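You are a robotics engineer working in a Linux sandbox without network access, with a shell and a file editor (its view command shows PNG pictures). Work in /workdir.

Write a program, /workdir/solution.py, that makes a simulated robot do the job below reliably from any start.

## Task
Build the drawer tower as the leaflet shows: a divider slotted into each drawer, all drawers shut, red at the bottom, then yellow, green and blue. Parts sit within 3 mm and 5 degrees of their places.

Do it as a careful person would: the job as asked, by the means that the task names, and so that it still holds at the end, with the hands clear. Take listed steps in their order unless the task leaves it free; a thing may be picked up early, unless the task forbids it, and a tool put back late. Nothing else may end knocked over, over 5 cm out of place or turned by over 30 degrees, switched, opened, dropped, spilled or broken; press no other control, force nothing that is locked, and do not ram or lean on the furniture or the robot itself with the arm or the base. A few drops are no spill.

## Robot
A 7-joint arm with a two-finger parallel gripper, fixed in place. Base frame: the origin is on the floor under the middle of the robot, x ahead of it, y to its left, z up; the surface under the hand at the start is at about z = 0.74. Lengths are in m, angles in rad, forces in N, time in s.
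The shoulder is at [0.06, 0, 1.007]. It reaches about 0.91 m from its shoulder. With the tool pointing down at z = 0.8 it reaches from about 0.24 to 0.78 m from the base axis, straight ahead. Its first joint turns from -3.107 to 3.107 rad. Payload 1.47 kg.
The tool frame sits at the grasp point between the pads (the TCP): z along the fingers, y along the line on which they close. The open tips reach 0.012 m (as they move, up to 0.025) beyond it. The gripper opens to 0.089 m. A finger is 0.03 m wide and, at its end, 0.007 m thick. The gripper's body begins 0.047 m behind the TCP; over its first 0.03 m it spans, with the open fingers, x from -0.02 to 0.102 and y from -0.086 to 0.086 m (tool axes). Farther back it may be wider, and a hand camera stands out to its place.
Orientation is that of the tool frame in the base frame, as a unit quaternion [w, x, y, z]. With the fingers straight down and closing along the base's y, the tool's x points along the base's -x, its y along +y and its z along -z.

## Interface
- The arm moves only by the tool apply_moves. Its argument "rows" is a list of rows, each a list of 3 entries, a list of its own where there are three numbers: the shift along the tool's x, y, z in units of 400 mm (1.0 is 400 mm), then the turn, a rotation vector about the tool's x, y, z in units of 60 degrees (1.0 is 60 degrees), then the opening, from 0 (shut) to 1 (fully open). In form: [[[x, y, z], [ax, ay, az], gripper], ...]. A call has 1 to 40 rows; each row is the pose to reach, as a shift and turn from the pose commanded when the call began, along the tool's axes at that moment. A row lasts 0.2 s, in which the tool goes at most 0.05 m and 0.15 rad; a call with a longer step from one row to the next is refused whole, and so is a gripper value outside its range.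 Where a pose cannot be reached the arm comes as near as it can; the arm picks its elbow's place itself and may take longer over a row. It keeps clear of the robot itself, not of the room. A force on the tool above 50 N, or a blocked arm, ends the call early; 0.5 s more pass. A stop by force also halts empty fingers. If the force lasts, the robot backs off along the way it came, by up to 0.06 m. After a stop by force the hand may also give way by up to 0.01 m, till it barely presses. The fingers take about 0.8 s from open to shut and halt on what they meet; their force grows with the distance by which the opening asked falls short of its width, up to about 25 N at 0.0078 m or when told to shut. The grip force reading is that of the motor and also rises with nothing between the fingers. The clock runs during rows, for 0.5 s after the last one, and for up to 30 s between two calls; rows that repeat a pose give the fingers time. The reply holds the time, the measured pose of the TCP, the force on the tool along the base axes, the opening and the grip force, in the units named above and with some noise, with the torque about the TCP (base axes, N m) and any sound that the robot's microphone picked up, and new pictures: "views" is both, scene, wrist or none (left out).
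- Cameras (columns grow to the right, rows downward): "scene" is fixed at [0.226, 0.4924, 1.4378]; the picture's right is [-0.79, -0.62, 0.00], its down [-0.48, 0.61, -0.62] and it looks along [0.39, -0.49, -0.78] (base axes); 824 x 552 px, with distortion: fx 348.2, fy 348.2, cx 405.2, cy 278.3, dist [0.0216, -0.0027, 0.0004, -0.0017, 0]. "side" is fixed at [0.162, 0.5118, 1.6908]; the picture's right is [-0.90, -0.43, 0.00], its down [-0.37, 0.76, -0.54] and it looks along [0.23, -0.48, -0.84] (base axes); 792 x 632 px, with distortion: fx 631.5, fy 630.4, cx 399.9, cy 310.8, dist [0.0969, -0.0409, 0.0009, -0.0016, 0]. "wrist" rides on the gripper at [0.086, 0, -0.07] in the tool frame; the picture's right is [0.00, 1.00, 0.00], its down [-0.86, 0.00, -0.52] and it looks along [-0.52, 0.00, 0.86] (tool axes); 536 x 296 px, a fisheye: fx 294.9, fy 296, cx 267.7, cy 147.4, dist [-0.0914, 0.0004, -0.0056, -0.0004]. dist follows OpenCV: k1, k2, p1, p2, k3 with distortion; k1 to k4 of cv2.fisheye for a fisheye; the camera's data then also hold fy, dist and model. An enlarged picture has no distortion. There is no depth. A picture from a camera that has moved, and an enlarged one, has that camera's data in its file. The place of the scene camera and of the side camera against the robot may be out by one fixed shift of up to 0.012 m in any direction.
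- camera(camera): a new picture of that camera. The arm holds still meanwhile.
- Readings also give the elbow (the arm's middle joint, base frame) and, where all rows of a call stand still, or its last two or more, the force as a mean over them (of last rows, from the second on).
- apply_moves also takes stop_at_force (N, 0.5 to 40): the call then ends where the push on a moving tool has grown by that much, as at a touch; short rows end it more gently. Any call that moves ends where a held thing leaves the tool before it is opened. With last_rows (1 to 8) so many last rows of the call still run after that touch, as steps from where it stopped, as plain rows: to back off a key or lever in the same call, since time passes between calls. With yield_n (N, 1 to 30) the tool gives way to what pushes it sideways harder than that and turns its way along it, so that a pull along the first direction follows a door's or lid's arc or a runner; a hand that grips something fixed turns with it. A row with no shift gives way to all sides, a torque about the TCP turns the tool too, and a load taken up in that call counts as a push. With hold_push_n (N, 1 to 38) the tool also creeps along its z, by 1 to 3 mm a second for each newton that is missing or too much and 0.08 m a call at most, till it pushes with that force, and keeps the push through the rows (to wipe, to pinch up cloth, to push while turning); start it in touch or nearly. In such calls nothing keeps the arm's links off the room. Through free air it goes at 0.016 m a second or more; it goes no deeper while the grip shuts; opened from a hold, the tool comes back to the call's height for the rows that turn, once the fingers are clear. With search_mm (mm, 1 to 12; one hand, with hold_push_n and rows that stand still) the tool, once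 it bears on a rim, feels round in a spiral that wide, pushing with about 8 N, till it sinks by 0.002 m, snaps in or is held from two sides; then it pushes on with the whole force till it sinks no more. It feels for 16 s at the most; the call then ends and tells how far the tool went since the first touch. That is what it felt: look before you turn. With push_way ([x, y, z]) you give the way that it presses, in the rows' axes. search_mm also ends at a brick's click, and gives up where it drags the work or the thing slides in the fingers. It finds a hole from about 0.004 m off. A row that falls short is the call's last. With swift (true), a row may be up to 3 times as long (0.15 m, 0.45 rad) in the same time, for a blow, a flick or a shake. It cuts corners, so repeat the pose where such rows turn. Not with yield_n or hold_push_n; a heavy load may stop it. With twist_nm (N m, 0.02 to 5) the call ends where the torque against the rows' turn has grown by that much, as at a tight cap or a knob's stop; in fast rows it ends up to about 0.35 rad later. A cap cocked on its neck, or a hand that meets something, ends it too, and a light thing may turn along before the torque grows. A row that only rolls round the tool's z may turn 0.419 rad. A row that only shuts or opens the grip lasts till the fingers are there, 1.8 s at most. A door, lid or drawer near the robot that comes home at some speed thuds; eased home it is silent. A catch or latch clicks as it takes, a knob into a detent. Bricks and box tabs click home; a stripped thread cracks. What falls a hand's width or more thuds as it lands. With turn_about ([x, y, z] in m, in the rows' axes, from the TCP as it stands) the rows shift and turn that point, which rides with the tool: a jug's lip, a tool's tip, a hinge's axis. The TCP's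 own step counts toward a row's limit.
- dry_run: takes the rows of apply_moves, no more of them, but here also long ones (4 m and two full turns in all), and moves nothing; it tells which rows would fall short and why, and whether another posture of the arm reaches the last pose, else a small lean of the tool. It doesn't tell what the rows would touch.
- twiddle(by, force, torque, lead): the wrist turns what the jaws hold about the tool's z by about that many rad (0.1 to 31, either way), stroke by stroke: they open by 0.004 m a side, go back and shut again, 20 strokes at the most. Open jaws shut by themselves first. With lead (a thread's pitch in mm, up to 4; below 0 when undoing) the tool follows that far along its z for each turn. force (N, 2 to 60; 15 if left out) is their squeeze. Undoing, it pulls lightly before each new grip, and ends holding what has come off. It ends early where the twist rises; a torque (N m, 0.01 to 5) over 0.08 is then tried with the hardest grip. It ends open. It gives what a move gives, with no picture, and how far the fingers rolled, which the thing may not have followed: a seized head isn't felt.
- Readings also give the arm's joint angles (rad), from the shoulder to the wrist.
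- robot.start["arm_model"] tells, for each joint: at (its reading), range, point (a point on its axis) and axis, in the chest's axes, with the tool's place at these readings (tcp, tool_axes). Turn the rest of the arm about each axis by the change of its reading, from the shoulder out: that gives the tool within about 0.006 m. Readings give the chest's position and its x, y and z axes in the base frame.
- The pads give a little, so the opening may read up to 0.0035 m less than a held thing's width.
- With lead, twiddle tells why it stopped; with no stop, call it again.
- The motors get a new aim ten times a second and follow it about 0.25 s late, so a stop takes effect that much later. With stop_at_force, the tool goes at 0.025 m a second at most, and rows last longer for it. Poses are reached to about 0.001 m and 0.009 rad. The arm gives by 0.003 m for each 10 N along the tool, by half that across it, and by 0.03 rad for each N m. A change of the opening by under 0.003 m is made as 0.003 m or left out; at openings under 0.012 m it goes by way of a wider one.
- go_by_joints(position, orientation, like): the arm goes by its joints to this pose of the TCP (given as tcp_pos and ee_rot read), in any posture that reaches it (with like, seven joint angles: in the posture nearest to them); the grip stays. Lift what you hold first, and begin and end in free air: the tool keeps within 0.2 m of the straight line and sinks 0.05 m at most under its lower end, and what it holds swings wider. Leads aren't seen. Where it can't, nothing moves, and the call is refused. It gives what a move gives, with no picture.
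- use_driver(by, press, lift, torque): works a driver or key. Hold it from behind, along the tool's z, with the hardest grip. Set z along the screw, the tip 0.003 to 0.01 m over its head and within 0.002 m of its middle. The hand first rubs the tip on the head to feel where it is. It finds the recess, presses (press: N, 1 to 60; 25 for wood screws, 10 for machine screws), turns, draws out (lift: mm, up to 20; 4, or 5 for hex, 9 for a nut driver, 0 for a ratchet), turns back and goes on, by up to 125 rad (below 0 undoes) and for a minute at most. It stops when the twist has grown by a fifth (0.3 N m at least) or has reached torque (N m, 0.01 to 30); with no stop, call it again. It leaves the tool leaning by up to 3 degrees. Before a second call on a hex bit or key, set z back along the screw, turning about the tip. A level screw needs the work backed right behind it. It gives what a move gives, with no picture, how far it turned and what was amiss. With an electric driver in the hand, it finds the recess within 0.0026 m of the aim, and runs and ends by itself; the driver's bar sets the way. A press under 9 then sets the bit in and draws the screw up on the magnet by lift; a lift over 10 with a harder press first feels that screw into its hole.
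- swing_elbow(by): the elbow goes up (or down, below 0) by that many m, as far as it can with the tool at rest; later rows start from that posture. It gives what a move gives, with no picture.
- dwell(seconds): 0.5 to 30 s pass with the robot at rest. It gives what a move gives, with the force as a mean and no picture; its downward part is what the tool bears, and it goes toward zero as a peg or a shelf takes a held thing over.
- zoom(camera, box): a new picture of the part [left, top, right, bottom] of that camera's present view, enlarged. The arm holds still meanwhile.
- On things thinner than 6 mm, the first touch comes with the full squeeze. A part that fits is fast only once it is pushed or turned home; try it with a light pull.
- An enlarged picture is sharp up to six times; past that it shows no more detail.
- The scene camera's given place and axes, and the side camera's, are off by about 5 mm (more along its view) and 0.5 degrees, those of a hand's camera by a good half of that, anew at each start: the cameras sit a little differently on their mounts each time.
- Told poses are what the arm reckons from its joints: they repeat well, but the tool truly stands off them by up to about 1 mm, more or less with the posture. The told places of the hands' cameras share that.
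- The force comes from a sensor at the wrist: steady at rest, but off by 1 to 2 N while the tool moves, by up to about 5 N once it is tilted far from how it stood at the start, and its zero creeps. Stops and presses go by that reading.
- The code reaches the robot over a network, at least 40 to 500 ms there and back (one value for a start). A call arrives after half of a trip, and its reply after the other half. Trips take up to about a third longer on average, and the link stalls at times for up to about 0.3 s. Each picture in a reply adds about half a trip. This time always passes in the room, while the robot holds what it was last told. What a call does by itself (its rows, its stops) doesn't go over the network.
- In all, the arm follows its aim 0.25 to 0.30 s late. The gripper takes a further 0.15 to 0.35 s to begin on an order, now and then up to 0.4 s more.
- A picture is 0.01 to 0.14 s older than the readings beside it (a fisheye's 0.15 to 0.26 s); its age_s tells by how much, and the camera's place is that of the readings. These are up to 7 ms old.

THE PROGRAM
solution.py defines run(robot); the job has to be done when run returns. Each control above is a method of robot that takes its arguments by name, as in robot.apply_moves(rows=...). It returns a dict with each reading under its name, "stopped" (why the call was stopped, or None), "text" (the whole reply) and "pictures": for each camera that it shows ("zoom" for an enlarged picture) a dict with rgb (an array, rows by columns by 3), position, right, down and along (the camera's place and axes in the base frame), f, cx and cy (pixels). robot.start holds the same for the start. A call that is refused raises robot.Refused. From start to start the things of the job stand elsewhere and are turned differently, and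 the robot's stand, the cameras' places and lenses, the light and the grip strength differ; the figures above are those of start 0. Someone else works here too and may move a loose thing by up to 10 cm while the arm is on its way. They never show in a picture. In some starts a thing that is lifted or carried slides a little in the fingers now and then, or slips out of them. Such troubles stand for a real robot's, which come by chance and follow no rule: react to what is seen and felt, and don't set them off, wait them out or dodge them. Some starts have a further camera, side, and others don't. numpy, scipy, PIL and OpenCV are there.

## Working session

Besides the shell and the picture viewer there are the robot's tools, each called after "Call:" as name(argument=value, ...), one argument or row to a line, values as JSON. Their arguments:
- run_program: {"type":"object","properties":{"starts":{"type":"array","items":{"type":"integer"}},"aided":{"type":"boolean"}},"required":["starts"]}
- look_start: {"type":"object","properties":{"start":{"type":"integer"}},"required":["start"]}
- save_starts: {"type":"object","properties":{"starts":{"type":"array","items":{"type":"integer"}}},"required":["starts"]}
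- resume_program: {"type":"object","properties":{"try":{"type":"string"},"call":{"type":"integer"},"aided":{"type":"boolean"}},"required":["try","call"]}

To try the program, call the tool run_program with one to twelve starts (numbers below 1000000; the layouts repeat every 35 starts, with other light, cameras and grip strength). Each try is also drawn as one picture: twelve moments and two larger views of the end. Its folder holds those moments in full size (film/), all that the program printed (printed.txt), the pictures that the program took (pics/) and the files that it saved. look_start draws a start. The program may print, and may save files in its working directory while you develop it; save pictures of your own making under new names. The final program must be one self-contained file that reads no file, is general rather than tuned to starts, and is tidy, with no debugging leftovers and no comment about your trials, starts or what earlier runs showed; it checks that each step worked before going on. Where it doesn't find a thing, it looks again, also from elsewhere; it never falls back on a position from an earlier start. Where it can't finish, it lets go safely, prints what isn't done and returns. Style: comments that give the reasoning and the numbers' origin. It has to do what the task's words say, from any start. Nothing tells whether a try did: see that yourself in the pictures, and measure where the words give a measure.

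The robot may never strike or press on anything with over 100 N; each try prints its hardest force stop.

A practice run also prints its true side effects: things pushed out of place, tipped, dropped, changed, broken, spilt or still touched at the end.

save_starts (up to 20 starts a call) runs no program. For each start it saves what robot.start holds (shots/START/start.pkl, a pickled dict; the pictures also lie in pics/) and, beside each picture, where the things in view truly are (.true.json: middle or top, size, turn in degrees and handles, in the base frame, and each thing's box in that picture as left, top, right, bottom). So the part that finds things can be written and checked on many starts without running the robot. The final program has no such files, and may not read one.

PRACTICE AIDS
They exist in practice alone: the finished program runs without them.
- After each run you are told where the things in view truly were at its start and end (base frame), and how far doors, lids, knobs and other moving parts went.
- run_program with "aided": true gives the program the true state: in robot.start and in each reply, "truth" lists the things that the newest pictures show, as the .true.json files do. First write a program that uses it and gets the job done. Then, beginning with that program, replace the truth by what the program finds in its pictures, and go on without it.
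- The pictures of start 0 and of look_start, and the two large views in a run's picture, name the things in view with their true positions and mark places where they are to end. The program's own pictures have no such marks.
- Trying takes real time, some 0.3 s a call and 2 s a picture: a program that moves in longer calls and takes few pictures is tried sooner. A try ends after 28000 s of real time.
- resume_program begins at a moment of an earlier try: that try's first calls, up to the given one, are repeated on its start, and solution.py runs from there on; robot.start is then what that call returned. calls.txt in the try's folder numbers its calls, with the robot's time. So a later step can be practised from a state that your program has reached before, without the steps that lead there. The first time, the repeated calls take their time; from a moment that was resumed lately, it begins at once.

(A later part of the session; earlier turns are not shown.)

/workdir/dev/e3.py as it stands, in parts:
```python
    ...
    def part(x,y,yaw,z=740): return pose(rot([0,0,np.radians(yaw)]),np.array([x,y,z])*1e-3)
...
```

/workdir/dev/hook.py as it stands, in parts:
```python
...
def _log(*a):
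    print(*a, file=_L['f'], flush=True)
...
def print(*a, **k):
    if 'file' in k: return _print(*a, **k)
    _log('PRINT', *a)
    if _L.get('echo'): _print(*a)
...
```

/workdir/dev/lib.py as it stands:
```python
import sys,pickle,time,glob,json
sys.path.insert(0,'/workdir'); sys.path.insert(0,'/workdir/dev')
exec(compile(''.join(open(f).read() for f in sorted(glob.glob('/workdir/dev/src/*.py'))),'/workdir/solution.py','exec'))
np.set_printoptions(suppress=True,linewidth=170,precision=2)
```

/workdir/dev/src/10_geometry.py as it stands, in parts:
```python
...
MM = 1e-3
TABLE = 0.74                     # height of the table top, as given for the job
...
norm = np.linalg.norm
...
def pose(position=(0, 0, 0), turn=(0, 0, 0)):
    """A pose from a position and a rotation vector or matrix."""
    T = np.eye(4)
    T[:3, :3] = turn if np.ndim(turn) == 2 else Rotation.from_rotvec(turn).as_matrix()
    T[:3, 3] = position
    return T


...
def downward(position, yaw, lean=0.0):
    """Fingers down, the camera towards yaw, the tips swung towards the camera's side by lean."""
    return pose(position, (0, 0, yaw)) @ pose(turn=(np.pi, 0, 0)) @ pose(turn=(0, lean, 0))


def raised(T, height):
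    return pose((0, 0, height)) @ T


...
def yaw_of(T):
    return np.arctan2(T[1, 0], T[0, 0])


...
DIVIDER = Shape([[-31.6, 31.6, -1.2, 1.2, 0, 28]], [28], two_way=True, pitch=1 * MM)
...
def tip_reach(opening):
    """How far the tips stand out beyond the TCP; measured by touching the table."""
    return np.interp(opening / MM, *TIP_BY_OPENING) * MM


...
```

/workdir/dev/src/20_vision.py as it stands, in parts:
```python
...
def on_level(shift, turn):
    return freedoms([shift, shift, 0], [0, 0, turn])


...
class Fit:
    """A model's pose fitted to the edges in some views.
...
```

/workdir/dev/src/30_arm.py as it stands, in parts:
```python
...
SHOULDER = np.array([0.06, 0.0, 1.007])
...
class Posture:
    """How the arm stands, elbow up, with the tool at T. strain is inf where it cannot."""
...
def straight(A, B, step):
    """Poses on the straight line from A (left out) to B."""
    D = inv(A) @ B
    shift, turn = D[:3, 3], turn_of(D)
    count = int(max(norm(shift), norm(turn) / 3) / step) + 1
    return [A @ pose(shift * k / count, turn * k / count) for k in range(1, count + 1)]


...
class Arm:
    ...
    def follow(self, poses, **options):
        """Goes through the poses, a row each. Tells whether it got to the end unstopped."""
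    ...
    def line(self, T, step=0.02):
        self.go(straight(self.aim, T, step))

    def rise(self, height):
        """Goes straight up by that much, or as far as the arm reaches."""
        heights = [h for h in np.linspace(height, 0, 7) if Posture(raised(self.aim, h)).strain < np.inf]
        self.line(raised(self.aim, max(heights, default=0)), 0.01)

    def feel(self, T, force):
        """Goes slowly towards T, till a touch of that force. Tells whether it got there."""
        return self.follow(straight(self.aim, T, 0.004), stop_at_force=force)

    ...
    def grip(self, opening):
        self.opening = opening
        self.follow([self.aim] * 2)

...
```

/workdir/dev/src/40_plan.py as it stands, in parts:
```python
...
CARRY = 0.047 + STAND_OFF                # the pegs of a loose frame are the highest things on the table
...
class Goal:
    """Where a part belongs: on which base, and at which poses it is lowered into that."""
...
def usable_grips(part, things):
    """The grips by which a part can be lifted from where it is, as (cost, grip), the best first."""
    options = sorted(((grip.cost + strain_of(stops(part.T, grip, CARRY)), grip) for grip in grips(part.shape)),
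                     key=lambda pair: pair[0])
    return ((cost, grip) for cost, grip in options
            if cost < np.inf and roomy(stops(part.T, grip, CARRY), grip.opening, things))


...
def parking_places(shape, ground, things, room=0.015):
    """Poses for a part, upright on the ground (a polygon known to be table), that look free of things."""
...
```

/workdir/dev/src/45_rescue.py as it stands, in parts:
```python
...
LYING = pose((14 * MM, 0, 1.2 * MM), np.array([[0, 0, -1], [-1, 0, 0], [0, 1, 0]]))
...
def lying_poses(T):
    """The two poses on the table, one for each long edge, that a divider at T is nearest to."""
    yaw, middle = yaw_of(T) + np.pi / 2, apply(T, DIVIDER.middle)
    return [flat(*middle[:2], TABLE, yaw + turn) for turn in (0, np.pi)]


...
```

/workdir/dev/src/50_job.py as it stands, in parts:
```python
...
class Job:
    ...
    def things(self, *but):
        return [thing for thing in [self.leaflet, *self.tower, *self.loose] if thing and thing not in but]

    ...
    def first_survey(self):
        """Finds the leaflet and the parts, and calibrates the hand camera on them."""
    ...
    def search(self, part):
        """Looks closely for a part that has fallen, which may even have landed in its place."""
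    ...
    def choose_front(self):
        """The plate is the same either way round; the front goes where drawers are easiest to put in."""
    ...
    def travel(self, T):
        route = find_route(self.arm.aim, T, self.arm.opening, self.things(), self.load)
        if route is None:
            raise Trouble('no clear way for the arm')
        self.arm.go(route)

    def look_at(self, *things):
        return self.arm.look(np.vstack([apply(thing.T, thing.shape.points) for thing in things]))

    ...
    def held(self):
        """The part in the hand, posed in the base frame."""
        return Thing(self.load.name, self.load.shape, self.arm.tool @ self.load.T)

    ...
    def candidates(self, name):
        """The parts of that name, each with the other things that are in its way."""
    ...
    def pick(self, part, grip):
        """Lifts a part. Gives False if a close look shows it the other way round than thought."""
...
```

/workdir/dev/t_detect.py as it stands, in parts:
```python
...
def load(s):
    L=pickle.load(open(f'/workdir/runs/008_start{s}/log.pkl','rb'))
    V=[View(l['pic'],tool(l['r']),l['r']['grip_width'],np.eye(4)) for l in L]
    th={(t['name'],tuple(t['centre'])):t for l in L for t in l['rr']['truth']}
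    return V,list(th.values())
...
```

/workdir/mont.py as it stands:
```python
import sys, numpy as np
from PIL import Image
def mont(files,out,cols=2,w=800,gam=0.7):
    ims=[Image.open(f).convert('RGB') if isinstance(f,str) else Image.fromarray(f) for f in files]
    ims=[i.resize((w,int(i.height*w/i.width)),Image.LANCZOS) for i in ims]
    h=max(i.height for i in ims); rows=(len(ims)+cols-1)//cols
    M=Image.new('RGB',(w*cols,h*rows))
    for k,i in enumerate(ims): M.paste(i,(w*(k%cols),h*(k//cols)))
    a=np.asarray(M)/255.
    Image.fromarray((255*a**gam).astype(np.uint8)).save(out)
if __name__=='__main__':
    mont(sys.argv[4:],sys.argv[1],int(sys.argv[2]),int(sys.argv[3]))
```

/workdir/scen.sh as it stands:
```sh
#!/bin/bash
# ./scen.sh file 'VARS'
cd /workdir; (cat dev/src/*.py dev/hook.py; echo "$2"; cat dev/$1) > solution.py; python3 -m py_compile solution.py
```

```bash
cd /workdir; for s in 2 4 6; do grep -A12 "> reach_down" runs/017_start$s/log.txt | grep -E "> reach|feel/|reach_down/|grip/reach_down n=2 z=0.7|grip/reach_down n=2 z=0.8[0-9]|fit v|Setback" | sed -E "s/\('grip', array//; s/j3.*j7 [-0-9.]+//; s/: the force.*//" | cut -c1-150 | head -34; echo; done
```

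```text
> reach_down divider  ([-0.1, 17.1, 14.7]), 0.0) cpu 86
    fit v[58] reach_down divider m=0.64 seen=0.67 f=902 d [ 0.5 -0.   0.7 -0.   1.4  0.1]
  t=386 feel/reach_down n=11 z=0.7585 err [-0.7 -0.1  1.2  0.  -0.  -0.5] F [0.0, 0.7, 0.8] w 0.0706  stopped in row 11
  t=387 reach_down/w n=1 z=0.7595 err [ 0.   0.1 -0.   0.  -0.  -0.5] F [0.3, 0.6, 0.4] w 0.0706   
PRINT Setback: the fingers did not close on the fallen divider.
> reach_down divider  ([-0.1, 23. , 14.5]), 0.0) cpu 115
    fit v[77] reach_down divider m=0.64 seen=0.58 f=1055 d [ 1.   0.  -0.4  0.  -2.2 -0.1]
  t=531 feel/reach_down n=11 z=0.7646 err [-0.2 -0.5  2.2 -1.9 -0.8  1.3] F [0.1, 0.8, 1.4] w 0.0353  stopped in row 11
  t=532 reach_down/w n=1 z=0.7646 err [ 0.   0.  -0.1 -1.9 -0.8  1.3] F [-0.1, 0.8, 1.1] w 0.0353   
PRINT Setback: the fingers did not close on the fallen divider.
> reach_down divider  ([-0.1, 23. , 14.5]), 0.0) cpu 133
    fit v[92] reach_down divider m=0.67 seen=0.58 f=1052 d [ 0.5  0.  -0.2  0.  -0.1 -0. ]
  t=633 feel/reach_down n=11 z=0.7645 err [-0.4 -0.6  2.   0.8 -1.8 -1. ] F [0.2, 0.7, 1.4] w 0.0353  stopped in row 11
  t=634 reach_down/w n=1 z=0.7645 err [ 0.   0.  -0.1  0.8 -1.8 -1. ] F [0.2, 0.8, 0.9] w 0.0353   
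PRINT Setback: the fingers did not close on the fallen divider.
> reach_down divider  ([ 0.1, 17.1, 14.8]), 0.0) cpu 150
    fit v[107] reach_down divider m=0.65 seen=0.67 f=910 d [ 1.5 -0.   0.7  0.   7.3  0.3]
  t=731 feel/reach_down n=11 z=0.7584 err [-0.4 -0.3  1.3 -1.1  2.6 -3.2] F [0.1, 0.9, 1.0] w 0.0709  stopped in row 11
  t=732 reach_down/w n=1 z=0.7593 err [ 0.1  0.1 -0.1 -1.1  2.6 -3.2] F [0.6, 0.8, 0.4] w 0.0709   
PRINT Setback: the fingers did not close on the fallen divider.

> reach_down divider  ([-0. , 16.1, 14. ]), 0.0) cpu 83
    fit v[52] reach_down divider m=0.82 seen=0.50 f=881 d [ 0.5  0.   0.1  0.  -3.6 -0. ]
  t=394 feel/reach_down n=11 z=0.7587 err [ 0.3 -0.3  2.   0.4 -4.   0.3] F [-0.5, 0.2, 0.7] w 0.07  stopped in row 11
  t=395 reach_down/w n=1 z=0.7595 err [ 0.1  0.1 -0.2  0.4 -4.   0.3] F [-0.5, 0.3, -0.2] w 0.07   
PRINT Setback: the fingers did not close on the fallen divider.
> reach_down divider  ([-23.9,  22. ,  14. ]), 0.0) cpu 110
    fit v[67] reach_down divider m=0.76 seen=0.58 f=930 d [-0.6  0.   0.2  0.   0.5  0. ]
  t=510 feel/reach_down n=11 z=0.7650 err [ 1.3 -0.6  3.2 -0.7 -7.2 -5. ] F [-0.7, 0.4, 0.5] w 0.0347  stopped in row 11
  t=511 reach_down/w n=1 z=0.7650 err [-0.1  0.  -0.1  0.8 -8.4 -5. ] F [-0.7, 0.3, 0.2] w 0.0347   
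PRINT Setback: the fingers did not close on the fallen divider.

> reach_down divider  ([-0.1, 23. , 14.7]), 0.0) cpu 71
    fit v[48] reach_down divider m=0.80 seen=0.58 f=1040 d [ 0.6  0.  -0.1  0.  -0.6 -0. ]
  t=314 feel/reach_down n=11 z=0.7644 err [-0.1 -1.3  2.1 -4.5 -0.2 -2.4] F [0.1, 0.0, 1.0] w 0.0347  stopped in row 11
  t=315 reach_down/w n=1 z=0.7644 err [-0.1  0.1 -0.1 -4.5 -0.2 -2.4] F [-0.1, -0.2, 0.7] w 0.0347   
  t=327 feel/set_down n=20 z=0.7646 err [ 0.  -0.2  0.4 -4.9  2.8  0.1] F [-0.7, 0.3, 0.7] w 0.0281  stopped in row 20
> reach_down divider  ([-0. , 22. , 29.3]), 0.0) cpu 78
    fit v[53] reach_down divider m=0.82 seen=0.67 f=941 d [0.3 0.  0.3 0.  2.3 0. ]
  t=375 feel/reach_down n=11 z=0.7622 err [-0.1 -0.8  0.3 -7.4 -1.6 -1.7] F [-0.8, 0.7, 0.4] w 0.0698   
> reach_down divider  ([-0. , 22. , 29.3]), 0.0) cpu 85
    fit v[58] reach_down divider m=0.85 seen=0.67 f=944 d [ 0.   0.  -0.1  0.  -1.8  0. ]
  t=438 feel/reach_down n=11 z=0.7628 err [ 0.2 -0.1  0.9 -5.1 -2.3 -1.3] F [-1.2, 0.6, 0.0] w 0.0698  stopped in row 11
  t=439 reach_down/w n=1 z=0.7628 err [ 0.2  0.1 -0.3 -6.6 -3.1 -0.4] F [-1.3, 0.5, -0.1] w 0.0698   
> reach_down divider  ([-2.7, -0.1, 27.7]), 0.0) cpu 116
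    fit v[105] reach_down divider m=0.89 seen=0.46 f=847 d [ 0.6 -0.9  0.1 -0.1 -0.   0.7]
  t=722 feel/reach_down n=11 z=0.7776 err [ 1.  -0.3  1.6  0.4 -2.8  0. ] F [-0.3, 0.0, 0.9] w 0.0137  stopped in row 11
  t=723 reach_down/w n=1 z=0.7776 err [ 0.   0.   0.   0.4 -2.8  0. ] F [0.0, -0.3, 0.8] w 0.0137   
  t=738 feel/set_down n=21 z=0.7738 err [ 0.3 -0.3  3.2 -2.  -0.   4.9] F [-0.2, 0.0, 0.9] w 0.0023  stopped in row 21
> reach_down divider  ([ 5.8, 11.6, 14.1]), 0.0) cpu 158
    fit v[153] reach_down divider m=0.82 seen=0.38 f=906 d [ 0.6 -0.3 -0.1 -1.7 -3.4 -0. ]
  t=1053 feel/reach_down n=11 z=0.8652 err [ 0.7 -0.2  0.5 -2.6 -3.7 -0.1] F [-0.6, -0.8, 0.3] w 0.0347   
  t=1074 feel/set_down n=21 z=0.8059 err [ 0.6  0.2 41.3  5.2 -3.  -2.4] F [-0.3, -0.1, 0.1] w 0.0281  stopped in row 12
> reach_down divider  ([24. , 23. , 14.1]), 0.0) cpu 166
    fit v[158] reach_down divider m=0.83 seen=0.58 f=1152 d [-0.6 -0.   0.7  0.   0.1  0. ]
  t=1127 feel/reach_down n=11 z=0.7642 err [ 0.4  0.2  1.9  1.3 -1.5  4.2] F [-0.1, -0.4, 0.4] w 0.0351  stopped in row 11
  t=1127 reach_down/w n=1 z=0.7642 err [ 0.   0.  -0.1  1.3 -1.5  4.2] F [-0.3, -0.7, 0.1] w 0.0351   
PRINT Setback: the fingers did not close on the fallen divider.
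> reach_down divider  ([23.8, 23. , 14.7]), 0.0) cpu 189
    fit v[173] reach_down divider m=0.80 seen=0.58 f=1142 d [-0.8 -0.   0.7 -0.   0.4  0. ]
  t=1225 feel/reach_down n=11 z=0.7642 err [ 0.5  0.3  2.  -0.6 -5.6 -2.1] F [0.2, -1.1, 0.8] w 0.0351  stopped in row 11
  t=1226 reach_down/w n=1 z=0.7642 err [-0.1  0.  -0.1 -0.6 -5.6 -2.1] F [0.3, -1.3, 0.7] w 0.0351   
PRINT Setback: the fingers did not close on the fallen divider.
> reach_down divider  ([-0.2, 23. , 14.8]), 0.0) cpu 219
    fit v[192] reach_down divider m=0.76 seen=0.58 f=1031 d [-0.3 -0.   0.5  0.  -0.9 -0. ]
  t=1374 feel/reach_down n=11 z=0.7644 err [ 0.2 -0.2  2.6 -1.2  1.6  3.2] F [-0.6, -1.2, 0.9] w 0.0347  stopped in row 11
```

```bash
cd /workdir; for s in 2 4 6; do grep -A14 "> reach_down" runs/017_start$s/log.txt | grep -E "grip/reach_down|Setback" | grep -v "z=0.9" | sed -E "s/err.*F/F/; s/j3.*j7 [-0-9.]+//; s/: the force.*//" | cut -c1-110 | head -12; done; grep -n -A14 "> reach_down" runs/017_start2/log.txt | sed -n 1,15p | cut -c1-150
```

```text
PRINT Setback: the fingers did not close on the fallen divider.
PRINT Setback: the fingers did not close on the fallen divider.
PRINT Setback: the fingers did not close on the fallen divider.
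PRINT Setback: the fingers did not close on the fallen divider.
PRINT Setback: the fingers did not close on the fallen divider.
PRINT Setback: the fingers did not close on the fallen divider.
PRINT Setback: the fingers did not close on the fallen divider.
PRINT Setback: the fingers did not close on the fallen divider.
PRINT Setback: the fingers did not close on the fallen divider.
188:> reach_down divider  ('grip', array([-0.1, 17.1, 14.7]), 0.0) cpu 86
189-  t=375 grip/_gi n=2 z=0.9466 err [ 0.3  0.4 -0.6 -0.   0.   0.4] F [0.2, 0.4, 0.7] w 0.0706 j3 0.61 j6 1.31 j7 -1.96  
190-  t=382 go/travel n=31 z=0.7976 err [-0.6 -0.  -0.3  0.  -0.   0.9] F [0.3, 0.5, 0.4] w 0.0706 j3 0.06 j6 0.97 j7 0.23  
191-    fit v[58] reach_down divider m=0.64 seen=0.67 f=902 d [ 0.5 -0.   0.7 -0.   1.4  0.1]
192-  t=383 go/line n=2 z=0.7977 err [ 0.2 -0.2 -0.2 -0.8 -1.8 -0.5] F [0.3, 0.5, 0.3] w 0.0706 j3 0.06 j6 0.97 j7 0.23  
193-  t=386 feel/reach_down n=11 z=0.7585 err [-0.7 -0.1  1.2  0.  -0.  -0.5] F [0.0, 0.7, 0.8] w 0.0706 j3 0.05 j6 0.89 j7 0.23 stopped in row 11: th
194-  t=387 reach_down/w n=1 z=0.7595 err [ 0.   0.1 -0.   0.  -0.  -0.5] F [0.3, 0.6, 0.4] w 0.0706 j3 0.05 j6 0.90 j7 0.23  
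195-  t=393 grip/_gi n=2 z=0.7664 err [ 2.4 -2.   6.9 -2.3 -5.5 -3.1] F [-0.1, -0.2, 9.1] w 0.0 j3 0.05 j6 0.91 j7 0.23  
196-  t=396 grip/_gi n=2 z=0.7661 err [ 2.6 -1.8  6.6 -2.3 -5.5 -3.1] F [0.1, 0.4, 0.4] w 0.0709 j3 0.05 j6 0.91 j7 0.23  
197-PRINT Setback: the fingers did not close on the fallen divider.
198-> regroup cpu 86
199-  t=397 grip/_gi n=2 z=0.7661 err [ 2.6 -1.8  6.6 -2.3 -5.5 -3.1] F [0.1, 0.3, 0.4] w 0.0709 j3 0.05 j6 0.91 j7 0.23  
200-  t=399 go/line n=8 z=0.8194 err [ 0.3  0.  -0.1 -2.3 -5.5 -3.1] F [0.5, 0.1, 0.5] w 0.0709 j3 0.05 j6 1.00 j7 0.22  
201-> search divider cpu 86
202-  t=400 grip/_gi n=2 z=0.8194 err [ 0.3  0.  -0.1 -2.3 -5.5 -3.1] F [0.4, 0.3, 0.5] w 0.0889 j3 0.05 j6 1.00 j7 0.22  
```

```bash
cd /workdir; for s in 2 4 6; do grep -A1 "reach_down/w" runs/017_start$s/log.txt | grep -E "grip/" | sed -E "s/j3.*j7 [-0-9.]+//; s/: the force.*//" | cut -c1-130 ; done
```

```text
  t=393 grip/_gi n=2 z=0.7664 err [ 2.4 -2.   6.9 -2.3 -5.5 -3.1] F [-0.1, -0.2, 9.1] w 0.0   
  t=534 grip/_gi n=2 z=0.7665 err [ 0.4  0.   1.8 -3.  -3.4  1.3] F [-0.2, 1.1, 4.2] w 0.0   
  t=636 grip/_gi n=2 z=0.7666 err [ 0.6 -0.2  2.   0.8 -1.8  0.9] F [-0.1, 0.9, 4.0] w 0.0   
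  t=735 grip/_gi n=2 z=0.7664 err [ 1.4 -2.7  7.  -2.3 -5.5 -0.6] F [-0.5, 0.4, 9.3] w 0.0   
  t=398 grip/_gi n=2 z=0.7666 err [ 2.4  1.1  6.9 -1.4 -6.2 -3.7] F [-0.6, 0.4, 0.8] w 0.0  stopped in row 1: the held thing left 
  t=512 grip/_gi n=2 z=0.7667 err [ 0.3  0.2  1.6  0.8 -8.4 -5. ] F [-1.1, 0.5, 3.4] w 0.0   
  t=316 grip/_gi n=2 z=0.7648 err [-0.1  0.1  0.3 -4.5 -0.2 -2.4] F [-0.7, 0.1, 1.4] w 0.0281   
  t=441 grip/_gi n=2 z=0.7637 err [ 0.3 -0.1  0.6 -5.9  2.5 -2.2] F [-0.9, 1.1, 2.2] w 0.0632   
  t=725 grip/_gi n=2 z=0.7776 err [ 0.   0.   0.   0.4 -2.8  0. ] F [0.0, 0.0, 0.6] w 0.0023   
  t=1129 grip/_gi n=2 z=0.7662 err [ 0.8 -0.3  1.9  1.2 -4.3  4.2] F [-0.5, -0.7, 2.9] w 0.0   
  t=1228 grip/_gi n=2 z=0.7661 err [ 0.2 -0.4  1.8 -2.2 -6.9 -2.1] F [-0.9, -1.0, 3.7] w 0.0   
  t=1377 grip/_gi n=2 z=0.7661 err [ 0.4 -0.1  1.6 -1.6 -1.2  3.2] F [-0.6, -1.6, 3.7] w 0.0   
  t=1473 grip/_gi n=2 z=0.7647 err [ 0.1  0.   0.4  2.8 -0.3  1. ] F [0.1, -1.3, 1.7] w 0.0281   
```

```bash
cd /workdir; cat > dev/scen_pinch.py <<'E'

def _scenario(job):
    job.first_survey(); job.choose_front(); arm = job.arm
    job.goal = lambda: Goal('frame', job.tower[0])
    (c, grip), part = min([(next(usable_grips(p, th), (np.inf, None)), p) for p, th in job.candidates('divider')], key=lambda x: x[0][0])
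    job.pick(part, grip)
    ps = [p for p in parking_places(DIVIDER, job.ground, job.things(), .07)]; p = min(ps, key=lambda p: abs(norm(p[:2,3]-SHOULDER[:2])-.55)); xy = p[:2, 3]; az = np.arctan2(xy[1], xy[0]-.06)
    job.travel(downward((*xy, TABLE + CARRY + 0.04), az+.7) ); arm.line(downward((*xy, TABLE + 0.046), az+.7) @ pose(turn=(.3, 0, 0)))
    arm.grip(0.02); job.lost.append(job.held()); job.load = None; arm.rise(.05); job.search(job.lost[-1]); part = job.loose[-1]
    for k, (axis, short, press) in enumerate(TRIALS):
        part.T = lying_poses(part.T)[0] @ LYING; w = (.028, .0632)[axis]; op = w + .007
        def tool():
            m = part.middle; ys = [yaw_of(part.T) + axis*np.pi/2 + t for t in (0, np.pi)]
            return min((downward((*m[:2], TABLE + tip_reach(op)), y) for y in ys), key=lambda T: abs(Posture(T).roll))
        arm.grip(op); job.travel(raised(tool(), .04))
        for _ in range(2):
            f = Fit(DIVIDER, part.T, [job.look_at(part)], on_level(10*MM, .1), job.things(part)); part.T = f.T
        at = tool(); arm.line(raised(at, .02)); arm.feel(raised(at, -3*MM), 2); z0 = arm.tool[2, 3]
        arm.follow([raised(arm.aim, tip_reach(w) - tip_reach(op) - press*.3*MM)]*2); F0 = arm.reading['ft_force'][2]
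        arm.grip(max(0, w - short*MM)); arm.follow([arm.aim]*2); r = arm.reading; z1 = arm.tool[2, 3]; top = raised(arm.aim, .015)
        arm.follow(straight(arm.aim, top, .004) + [top]*2); r2 = arm.reading
        _log(f"TRIAL axis {axis} short {short} press {press} m {f.match:.2f} touch {(z0-at[2,3])*1e3:.1f} F0 {F0} closed w {r['grip_width']*1e3:.1f} gf {r['gripper_force']} F {r['ft_force'][2]} dz {(z1-z0)*1e3:.1f} lifted w {r2['grip_width']*1e3:.1f} gf {r2['gripper_force']}")
        arm.feel(raised(arm.aim, -.02), 1.5); arm.follow([raised(arm.aim, .001)]); arm.grip(op); arm.follow(straight(arm.aim, raised(arm.aim, .04), .01))
def _run(robot): _scenario(Job(robot))
E
./scen.sh scen_pinch.py "TRIALS=[(a,s,p) for _ in range(2) for s,p in ((2,1),(2,6),(4,1),(4,6),(99,6),(99,1)) for a in (0,1)]"
```

```text
(no output)
```

Call:
run_program(
  starts=[2],
)

```text
start 2: the program ran to its end; ended at 657 s after 392 calls; force stops 0; side effects: none; picture: runs/018_start2/film.png
truly, at the start (base frame, m): weighted foot plate middle [0.705, -0.071, 0.749], turned -116.0 degrees; tier frame middle [0.478, 0.067, 0.763], turned -58.0 degrees; red stacking drawer middle [0.712, -0.38, 0.757], turned 164.0 degrees; black divider middle [0.474, -0.455, 0.758], turned -90.0 degrees; tier frame middle [0.678, 0.07, 0.763], turned -95.0 degrees; yellow stacking drawer middle [0.504, -0.185, 0.757], turned -108.0 degrees; black divider middle [0.51, -0.455, 0.758], turned -90.0 degrees; tier frame middle [0.546, 0.299, 0.763], turned -92.0 degrees; green stacking drawer middle [0.714, -0.219, 0.757], turned -98.0 degrees; black divider middle [0.546, -0.455, 0.758], turned -90.0 degrees; tier frame middle [0.733, 0.212, 0.763], turned 93.0 degrees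; blue stacking drawer middle [0.527, -0.321, 0.757], turned -79.0 degrees; black divider middle [0.582, -0.455, 0.758], turned -90.0 degrees; tower top cover middle [0.732, -0.553, 0.754], turned 125.0 degrees
truly, at the end (base frame, m): weighted foot plate middle [0.705, -0.071, 0.749], turned -116.0 degrees; tier frame middle [0.478, 0.067, 0.763], turned -58.0 degrees; red stacking drawer middle [0.712, -0.38, 0.757], turned 164.0 degrees; black divider middle [0.474, -0.455, 0.758], turned -90.0 degrees; tier frame middle [0.678, 0.07, 0.763], turned -95.0 degrees; yellow stacking drawer middle [0.504, -0.185, 0.757], turned -108.0 degrees; black divider middle [0.51, -0.455, 0.758], turned -90.0 degrees; tier frame middle [0.546, 0.299, 0.763], turned -92.0 degrees; green stacking drawer middle [0.714, -0.219, 0.757], turned -98.0 degrees; black divider middle [0.579, -0.029, 0.741], turned -138.0 degrees; tier frame middle [0.733, 0.212, 0.763], turned 93.0 degrees; blue stacking drawer middle [0.527, -0.321, 0.757], turned -79.0 degrees; black divider middle [0.582, -0.455, 0.758], turned -90.0 degrees; tower top cover middle [0.732, -0.553, 0.754], turned 125.0 degrees; drawer tower leaflet middle [0.935, -0.159, 0.873], turned -96.0 degrees; divider block middle [0.528, -0.455, 0.746], turned -90.0 degrees
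truly, parts that move: door lever turns from 0 (shut) to 40 (open) degrees: -0 at the start, -0 to -0 on the way, -0 at the end
```

```bash
cd /workdir; grep -E "TRIAL|Trouble|Error" runs/018_start2/log.txt
```

```text
TRIAL axis 0 short 2 press 1 m 0.72 touch 0.4 F0 -0.2 closed w 28.1 gf 4.2 F 0.3 dz 0.4 lifted w 28.1 gf 4.0
TRIAL axis 1 short 2 press 1 m 0.78 touch 0.2 F0 -0.2 closed w 63.4 gf 3.4 F 2.4 dz 2.2 lifted w 63.4 gf 3.2
TRIAL axis 0 short 2 press 6 m 0.72 touch 0.3 F0 2.6 closed w 27.7 gf 3.2 F 4.9 dz 0.3 lifted w 27.7 gf 3.0
TRIAL axis 1 short 2 press 6 m 0.79 touch 0.2 F0 0.3 closed w 63.4 gf 3.5 F 3.1 dz 2.0 lifted w 63.4 gf 3.0
TRIAL axis 0 short 4 press 1 m 0.72 touch 0.5 F0 0.2 closed w 28.1 gf 9.1 F 1.6 dz 0.5 lifted w 28.1 gf 8.8
TRIAL axis 1 short 4 press 1 m 0.79 touch 0.6 F0 0.0 closed w 63.4 gf 8.5 F 3.0 dz 2.1 lifted w 63.4 gf 8.9
TRIAL axis 0 short 4 press 6 m 0.72 touch 0.4 F0 2.7 closed w 28.1 gf 10.3 F 5.4 dz 0.5 lifted w 28.1 gf 10.3
TRIAL axis 1 short 4 press 6 m 0.78 touch 0.4 F0 0.4 closed w 63.4 gf 8.4 F 4.0 dz 2.2 lifted w 63.4 gf 8.8
TRIAL axis 0 short 99 press 6 m 0.73 touch 0.4 F0 2.8 closed w 28.1 gf 27.5 F 4.0 dz 0.4 lifted w 28.1 gf 28.3
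TRIAL axis 1 short 99 press 6 m 0.79 touch 0.2 F0 1.3 closed w 63.4 gf 28.3 F 5.7 dz 2.3 lifted w 63.4 gf 27.5
TRIAL axis 0 short 99 press 1 m 0.73 touch 0.5 F0 0.6 closed w 28.1 gf 28.0 F 1.5 dz 0.4 lifted w 28.1 gf 28.2
TRIAL axis 1 short 99 press 1 m 0.79 touch 0.1 F0 0.4 closed w 0.0 gf 22.3 F 1.4 dz 8.2 lifted w 0.0 gf 22.8
TRIAL axis 0 short 2 press 1 m 0.26 touch 0.5 F0 0.8 closed w 28.1 gf 3.9 F 1.9 dz 0.4 lifted w 28.1 gf 4.0
TRIAL axis 1 short 2 press 1 m 0.39 touch 2.4 F0 0.6 closed w 61.9 gf 0.6 F 2.9 dz 2.1 lifted w 61.6 gf 0.2
TRIAL axis 0 short 2 press 6 m 0.29 touch 0.5 F0 2.9 closed w 28.1 gf 4.9 F 4.3 dz 0.4 lifted w 28.1 gf 5.4
TRIAL axis 1 short 2 press 6 m 0.30 touch 2.7 F0 1.4 closed w 61.9 gf 1.6 F 4.6 dz 1.4 lifted w 61.6 gf 0.0
TRIAL axis 0 short 4 press 1 m 0.24 touch 0.6 F0 0.9 closed w 28.1 gf 10.4 F 1.7 dz 0.4 lifted w 28.1 gf 9.8
TRIAL axis 1 short 4 press 1 m 0.34 touch 2.4 F0 0.6 closed w 59.8 gf 1.1 F 3.3 dz 2.7 lifted w 59.0 gf 0.0
TRIAL axis 0 short 4 press 6 m 0.25 touch 0.4 F0 3.3 closed w 28.1 gf 8.3 F 5.1 dz 0.4 lifted w 28.1 gf 8.4
TRIAL axis 1 short 4 press 6 m 0.32 touch 2.3 F0 2.9 closed w 60.1 gf 1.2 F 5.3 dz 2.2 lifted w 59.8 gf 0.0
TRIAL axis 0 short 99 press 6 m 0.25 touch 0.5 F0 3.0 closed w 28.1 gf 27.7 F 5.5 dz 0.3 lifted w 28.1 gf 28.2
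TRIAL axis 1 short 99 press 6 m 0.34 touch 2.5 F0 1.7 closed w 0.0 gf 22.1 F 9.9 dz 5.4 lifted w 0.0 gf 22.6
TRIAL axis 0 short 99 press 1 m 0.26 touch 0.4 F0 0.8 closed w 28.1 gf 27.8 F 1.9 dz 0.5 lifted w 28.1 gf 28.2
TRIAL axis 1 short 99 press 1 m 0.34 touch 2.2 F0 0.4 closed w 0.0 gf 21.8 F 8.8 dz 5.8 lifted w 0.0 gf 21.9
```

```bash
cd /workdir; grep -B6 -m1 "falls short" runs/017_start4/log.txt | cut -c1-220; grep -A8 -m1 "falls short" runs/017_start4/log.txt | cut -c1-220;  python3 - <<'E'
import pickle
V=pickle.load(open('/workdir/runs/017_start8/views.pkl','rb')); print([(v['id'],v['by'][:6]) for v in V if 20<v['id']<62])
E
sed -n '/^DROP/,+3p' runs/017_start8/log.txt | cut -c1-200; grep -B4 "^DROP" runs/017_start8/log.txt | cut -c1-200
```

```text
> survey cpu 113
  t=548 grip/_gi n=2 z=0.9299 err [-0.3  0.3 -0.1  0.2 -7.2 -0.1] F [-0.5, 0.5, -0.3] w 0.0887 j3 0.36 j6 1.20 j7 -2.04  
  t=557 go/travel n=34 z=1.1380 err [-3.4  0.9 -2.  -3.4 -4.5 -5.8] F [-0.3, 0.1, -0.4] w 0.0887 j3 0.10 j6 0.82 j7 -0.03  
  t=558 swing j3 0.10 -> 0.10 [ 0.   0.  -0.1] 
  t=559 go/travel n=3 z=1.1379 err [-3.5  0.9 -2.1 -3.4 -4.5 -5.8] F [-0.4, 0.1, -0.3] w 0.0887 j3 0.10 j6 0.82 j7 -0.03  
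  t=560 go/travel n=1 z=1.1357 err [-2.7  0.6 -2.2  1.3 -0.5  2.3] F [-0.8, 0.2, -0.2] w 0.0887 j3 0.10 j6 0.82 j7 -0.04  
PRINT Setback: the arm falls short of its aim.
PRINT Setback: the arm falls short of its aim.
> regroup cpu 113
  t=561 grip/_gi n=2 z=1.1360 err [-2.6  0.5 -1.9  0.  -0.  -0. ] F [-0.6, 0.2, -0.3] w 0.0887 j3 0.10 j6 0.82 j7 -0.04  
  t=564 go/line n=8 z=1.1957 err [-3.3  1.2 -2.2  1.3 -0.5  2.3] F [-0.6, 0.1, -0.2] w 0.0887 j3 0.09 j6 0.99 j7 -0.03  
  t=564 swing j3 0.09 -> 0.09 [-0.1  0.   0. ] 
  t=566 go/line n=3 z=1.1957 err [-3.4  1.1 -2.2 -0.   0.   0. ] F [-0.7, 0.2, -0.2] w 0.0887 j3 0.09 j6 0.99 j7 -0.03  
  t=567 go/line n=1 z=1.1933 err [-3.2  0.8 -2.4 -0.9 -2.3 -0.5] F [-0.6, 0.2, -0.1] w 0.0887 j3 0.09 j6 0.98 j7 -0.04  
PRINT Setback: the arm falls short of its aim.
> regroup cpu 113
[(21, 'build_'), (22, 'pick'), (23, 'measur'), (24, 'measur'), (25, 'measur'), (26, 'measur'), (27, 'sight'), (28, 'pick'), (29, 'measur'), (30, 'measur'), (31, 'measur'), (32, 'measur'), (33, 'measur'), (34, 'measur'), (35, 'build_'), (36, 'sight'), (37, 'pick'), (38, 'measur'), (39, 'search'), (40, 'search'), (41, 'search'), (42, 'search'), (43, 'search'), (44, 'search'), (45, 'search'), (46, 'search'), (47, 'search'), (48, 'search'), (49, 'search'), (50, 'search'), (51, 'search'), (52, 'search'), (53, 'search'), (54, 'search'), (55, 'search'), (56, 'search'), (57, 'search'), (58, 'search'), (59, 'survey'), (60, 'survey'), (61, 'survey')]
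DROP divider in travel at [591.3 -34.5 855.1]
  t=277 go/travel n=67 z=0.8551 err [   -0.     -0.3    -0.5     1.7    -0.1 -2726.5] F [0.6, -0.6, -0.1] w 0.0 j3 0.47 j6 0.88 j7 -1.71 stopped: the held thing left the tool (injected) 
PRINT Setback: a move ended early: stopped: the held thing left the tool (injected).
> regroup cpu 52
  t=264 grip/_gi n=2 z=0.7819 err [-0.3 -0.7 -0.5 -1.4  1.5  0.3] F [-0.2, -0.2, -0.2] w 0.0023 j3 0.20 j6 0.89 j7 -2.19  
  t=267 go/pick n=10 z=0.8598 err [-0.4  0.3  0.4 -2.8  0.1  0.3] F [0.3, -0.4, 0.0] w 0.0023 j3 0.22 j6 1.05 j7 -2.21  
    fit v[38] measure_load divider m=0.87 seen=0.26 f=784 d [ 0.  -1.1  0.  -0.  -0.  -1.8]
> build_in divider  cpu 50
DROP divider in travel at [591.3 -34.5 855.1]
```

```bash
cd /workdir; cat dev/t_fall.py; cd dev; python3 ov.py 017_start8 39r 40r 41r 42r; cd ..; python3 - <<'E'
import re,glob,numpy as np
e=[]
for f in glob.glob('/workdir/runs/01[2-7]*/log.txt'):
    if '017_start4' in f or '015' in f: continue
    for l in open(f):
        m=re.search(r'go/\w+ n=\d+ z=\S+ err \[([^\]]*)\]',l)
        if m and 'stopped' not in l: v=np.array(m[1].split(),float); e.append((np.linalg.norm(v[:3]),np.linalg.norm(v[3:])))
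e=np.array(e); print(len(e),np.percentile(e,[50,90,99,99.8,100],axis=0).T)
E
```

```text
from t_base import *
import json
def groups(run):
    V=pickle.load(open(glob.glob(f'/workdir/runs/{run}')[0]+'/views.pkl','rb')); G=[]
    for i,r in enumerate(V):
        if r['by']=='search':
            if V[i-1]['by']!='search': G.append((V[i-1],[]))
            G[-1][1].append(r)
    return G
if __name__=='__main__':
  ims=[]
  for run in sys.argv[1:]:
    for last,rs in groups(run):
        name,LT=last['load']; views=[mkview(r) for r in rs]; th=things_of(rs[0]); sh=SHP.get(name,DRAWER)
        spot=np.mean([apply(v.tool,np.array([0,0,.2])) for v in views],0); t0=time.time()
        st=[Strokes(v,th) for v in views]; E=edges_in_space(st,spot); C=list(corners_among(E))
        f=find_fallen(views,Thing(name,sh,None),spot,[],th)
        print(run,rs[0]['id'],name,[len(s.rays) for s in st],len(E),len(C),'m %.2f seen %.2f'%(f.match,f.seen),apply(f.T,sh.middle)*1e3,'tilt %.2f'%tilt_of(f.T),'%.1fs'%(time.time()-t0),np.array(f.all).ravel(),np.median(colours_of(sh,f.T,views,th),axis=0))
        r=dict(rs[0]); r['fits']=[(name,sh.boxes,f.T,f.T,f.match)]; im=draw(r)
        ims.append(im)
  mont(ims,'/workdir/m1.png',3,600,1)
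2108 [[ 0.53851648  1.02469508  1.82505233  9.37720688 30.73515902]
 [ 4.01248053  6.42860714  8.78194095 10.83341967 11.81101181]]
```

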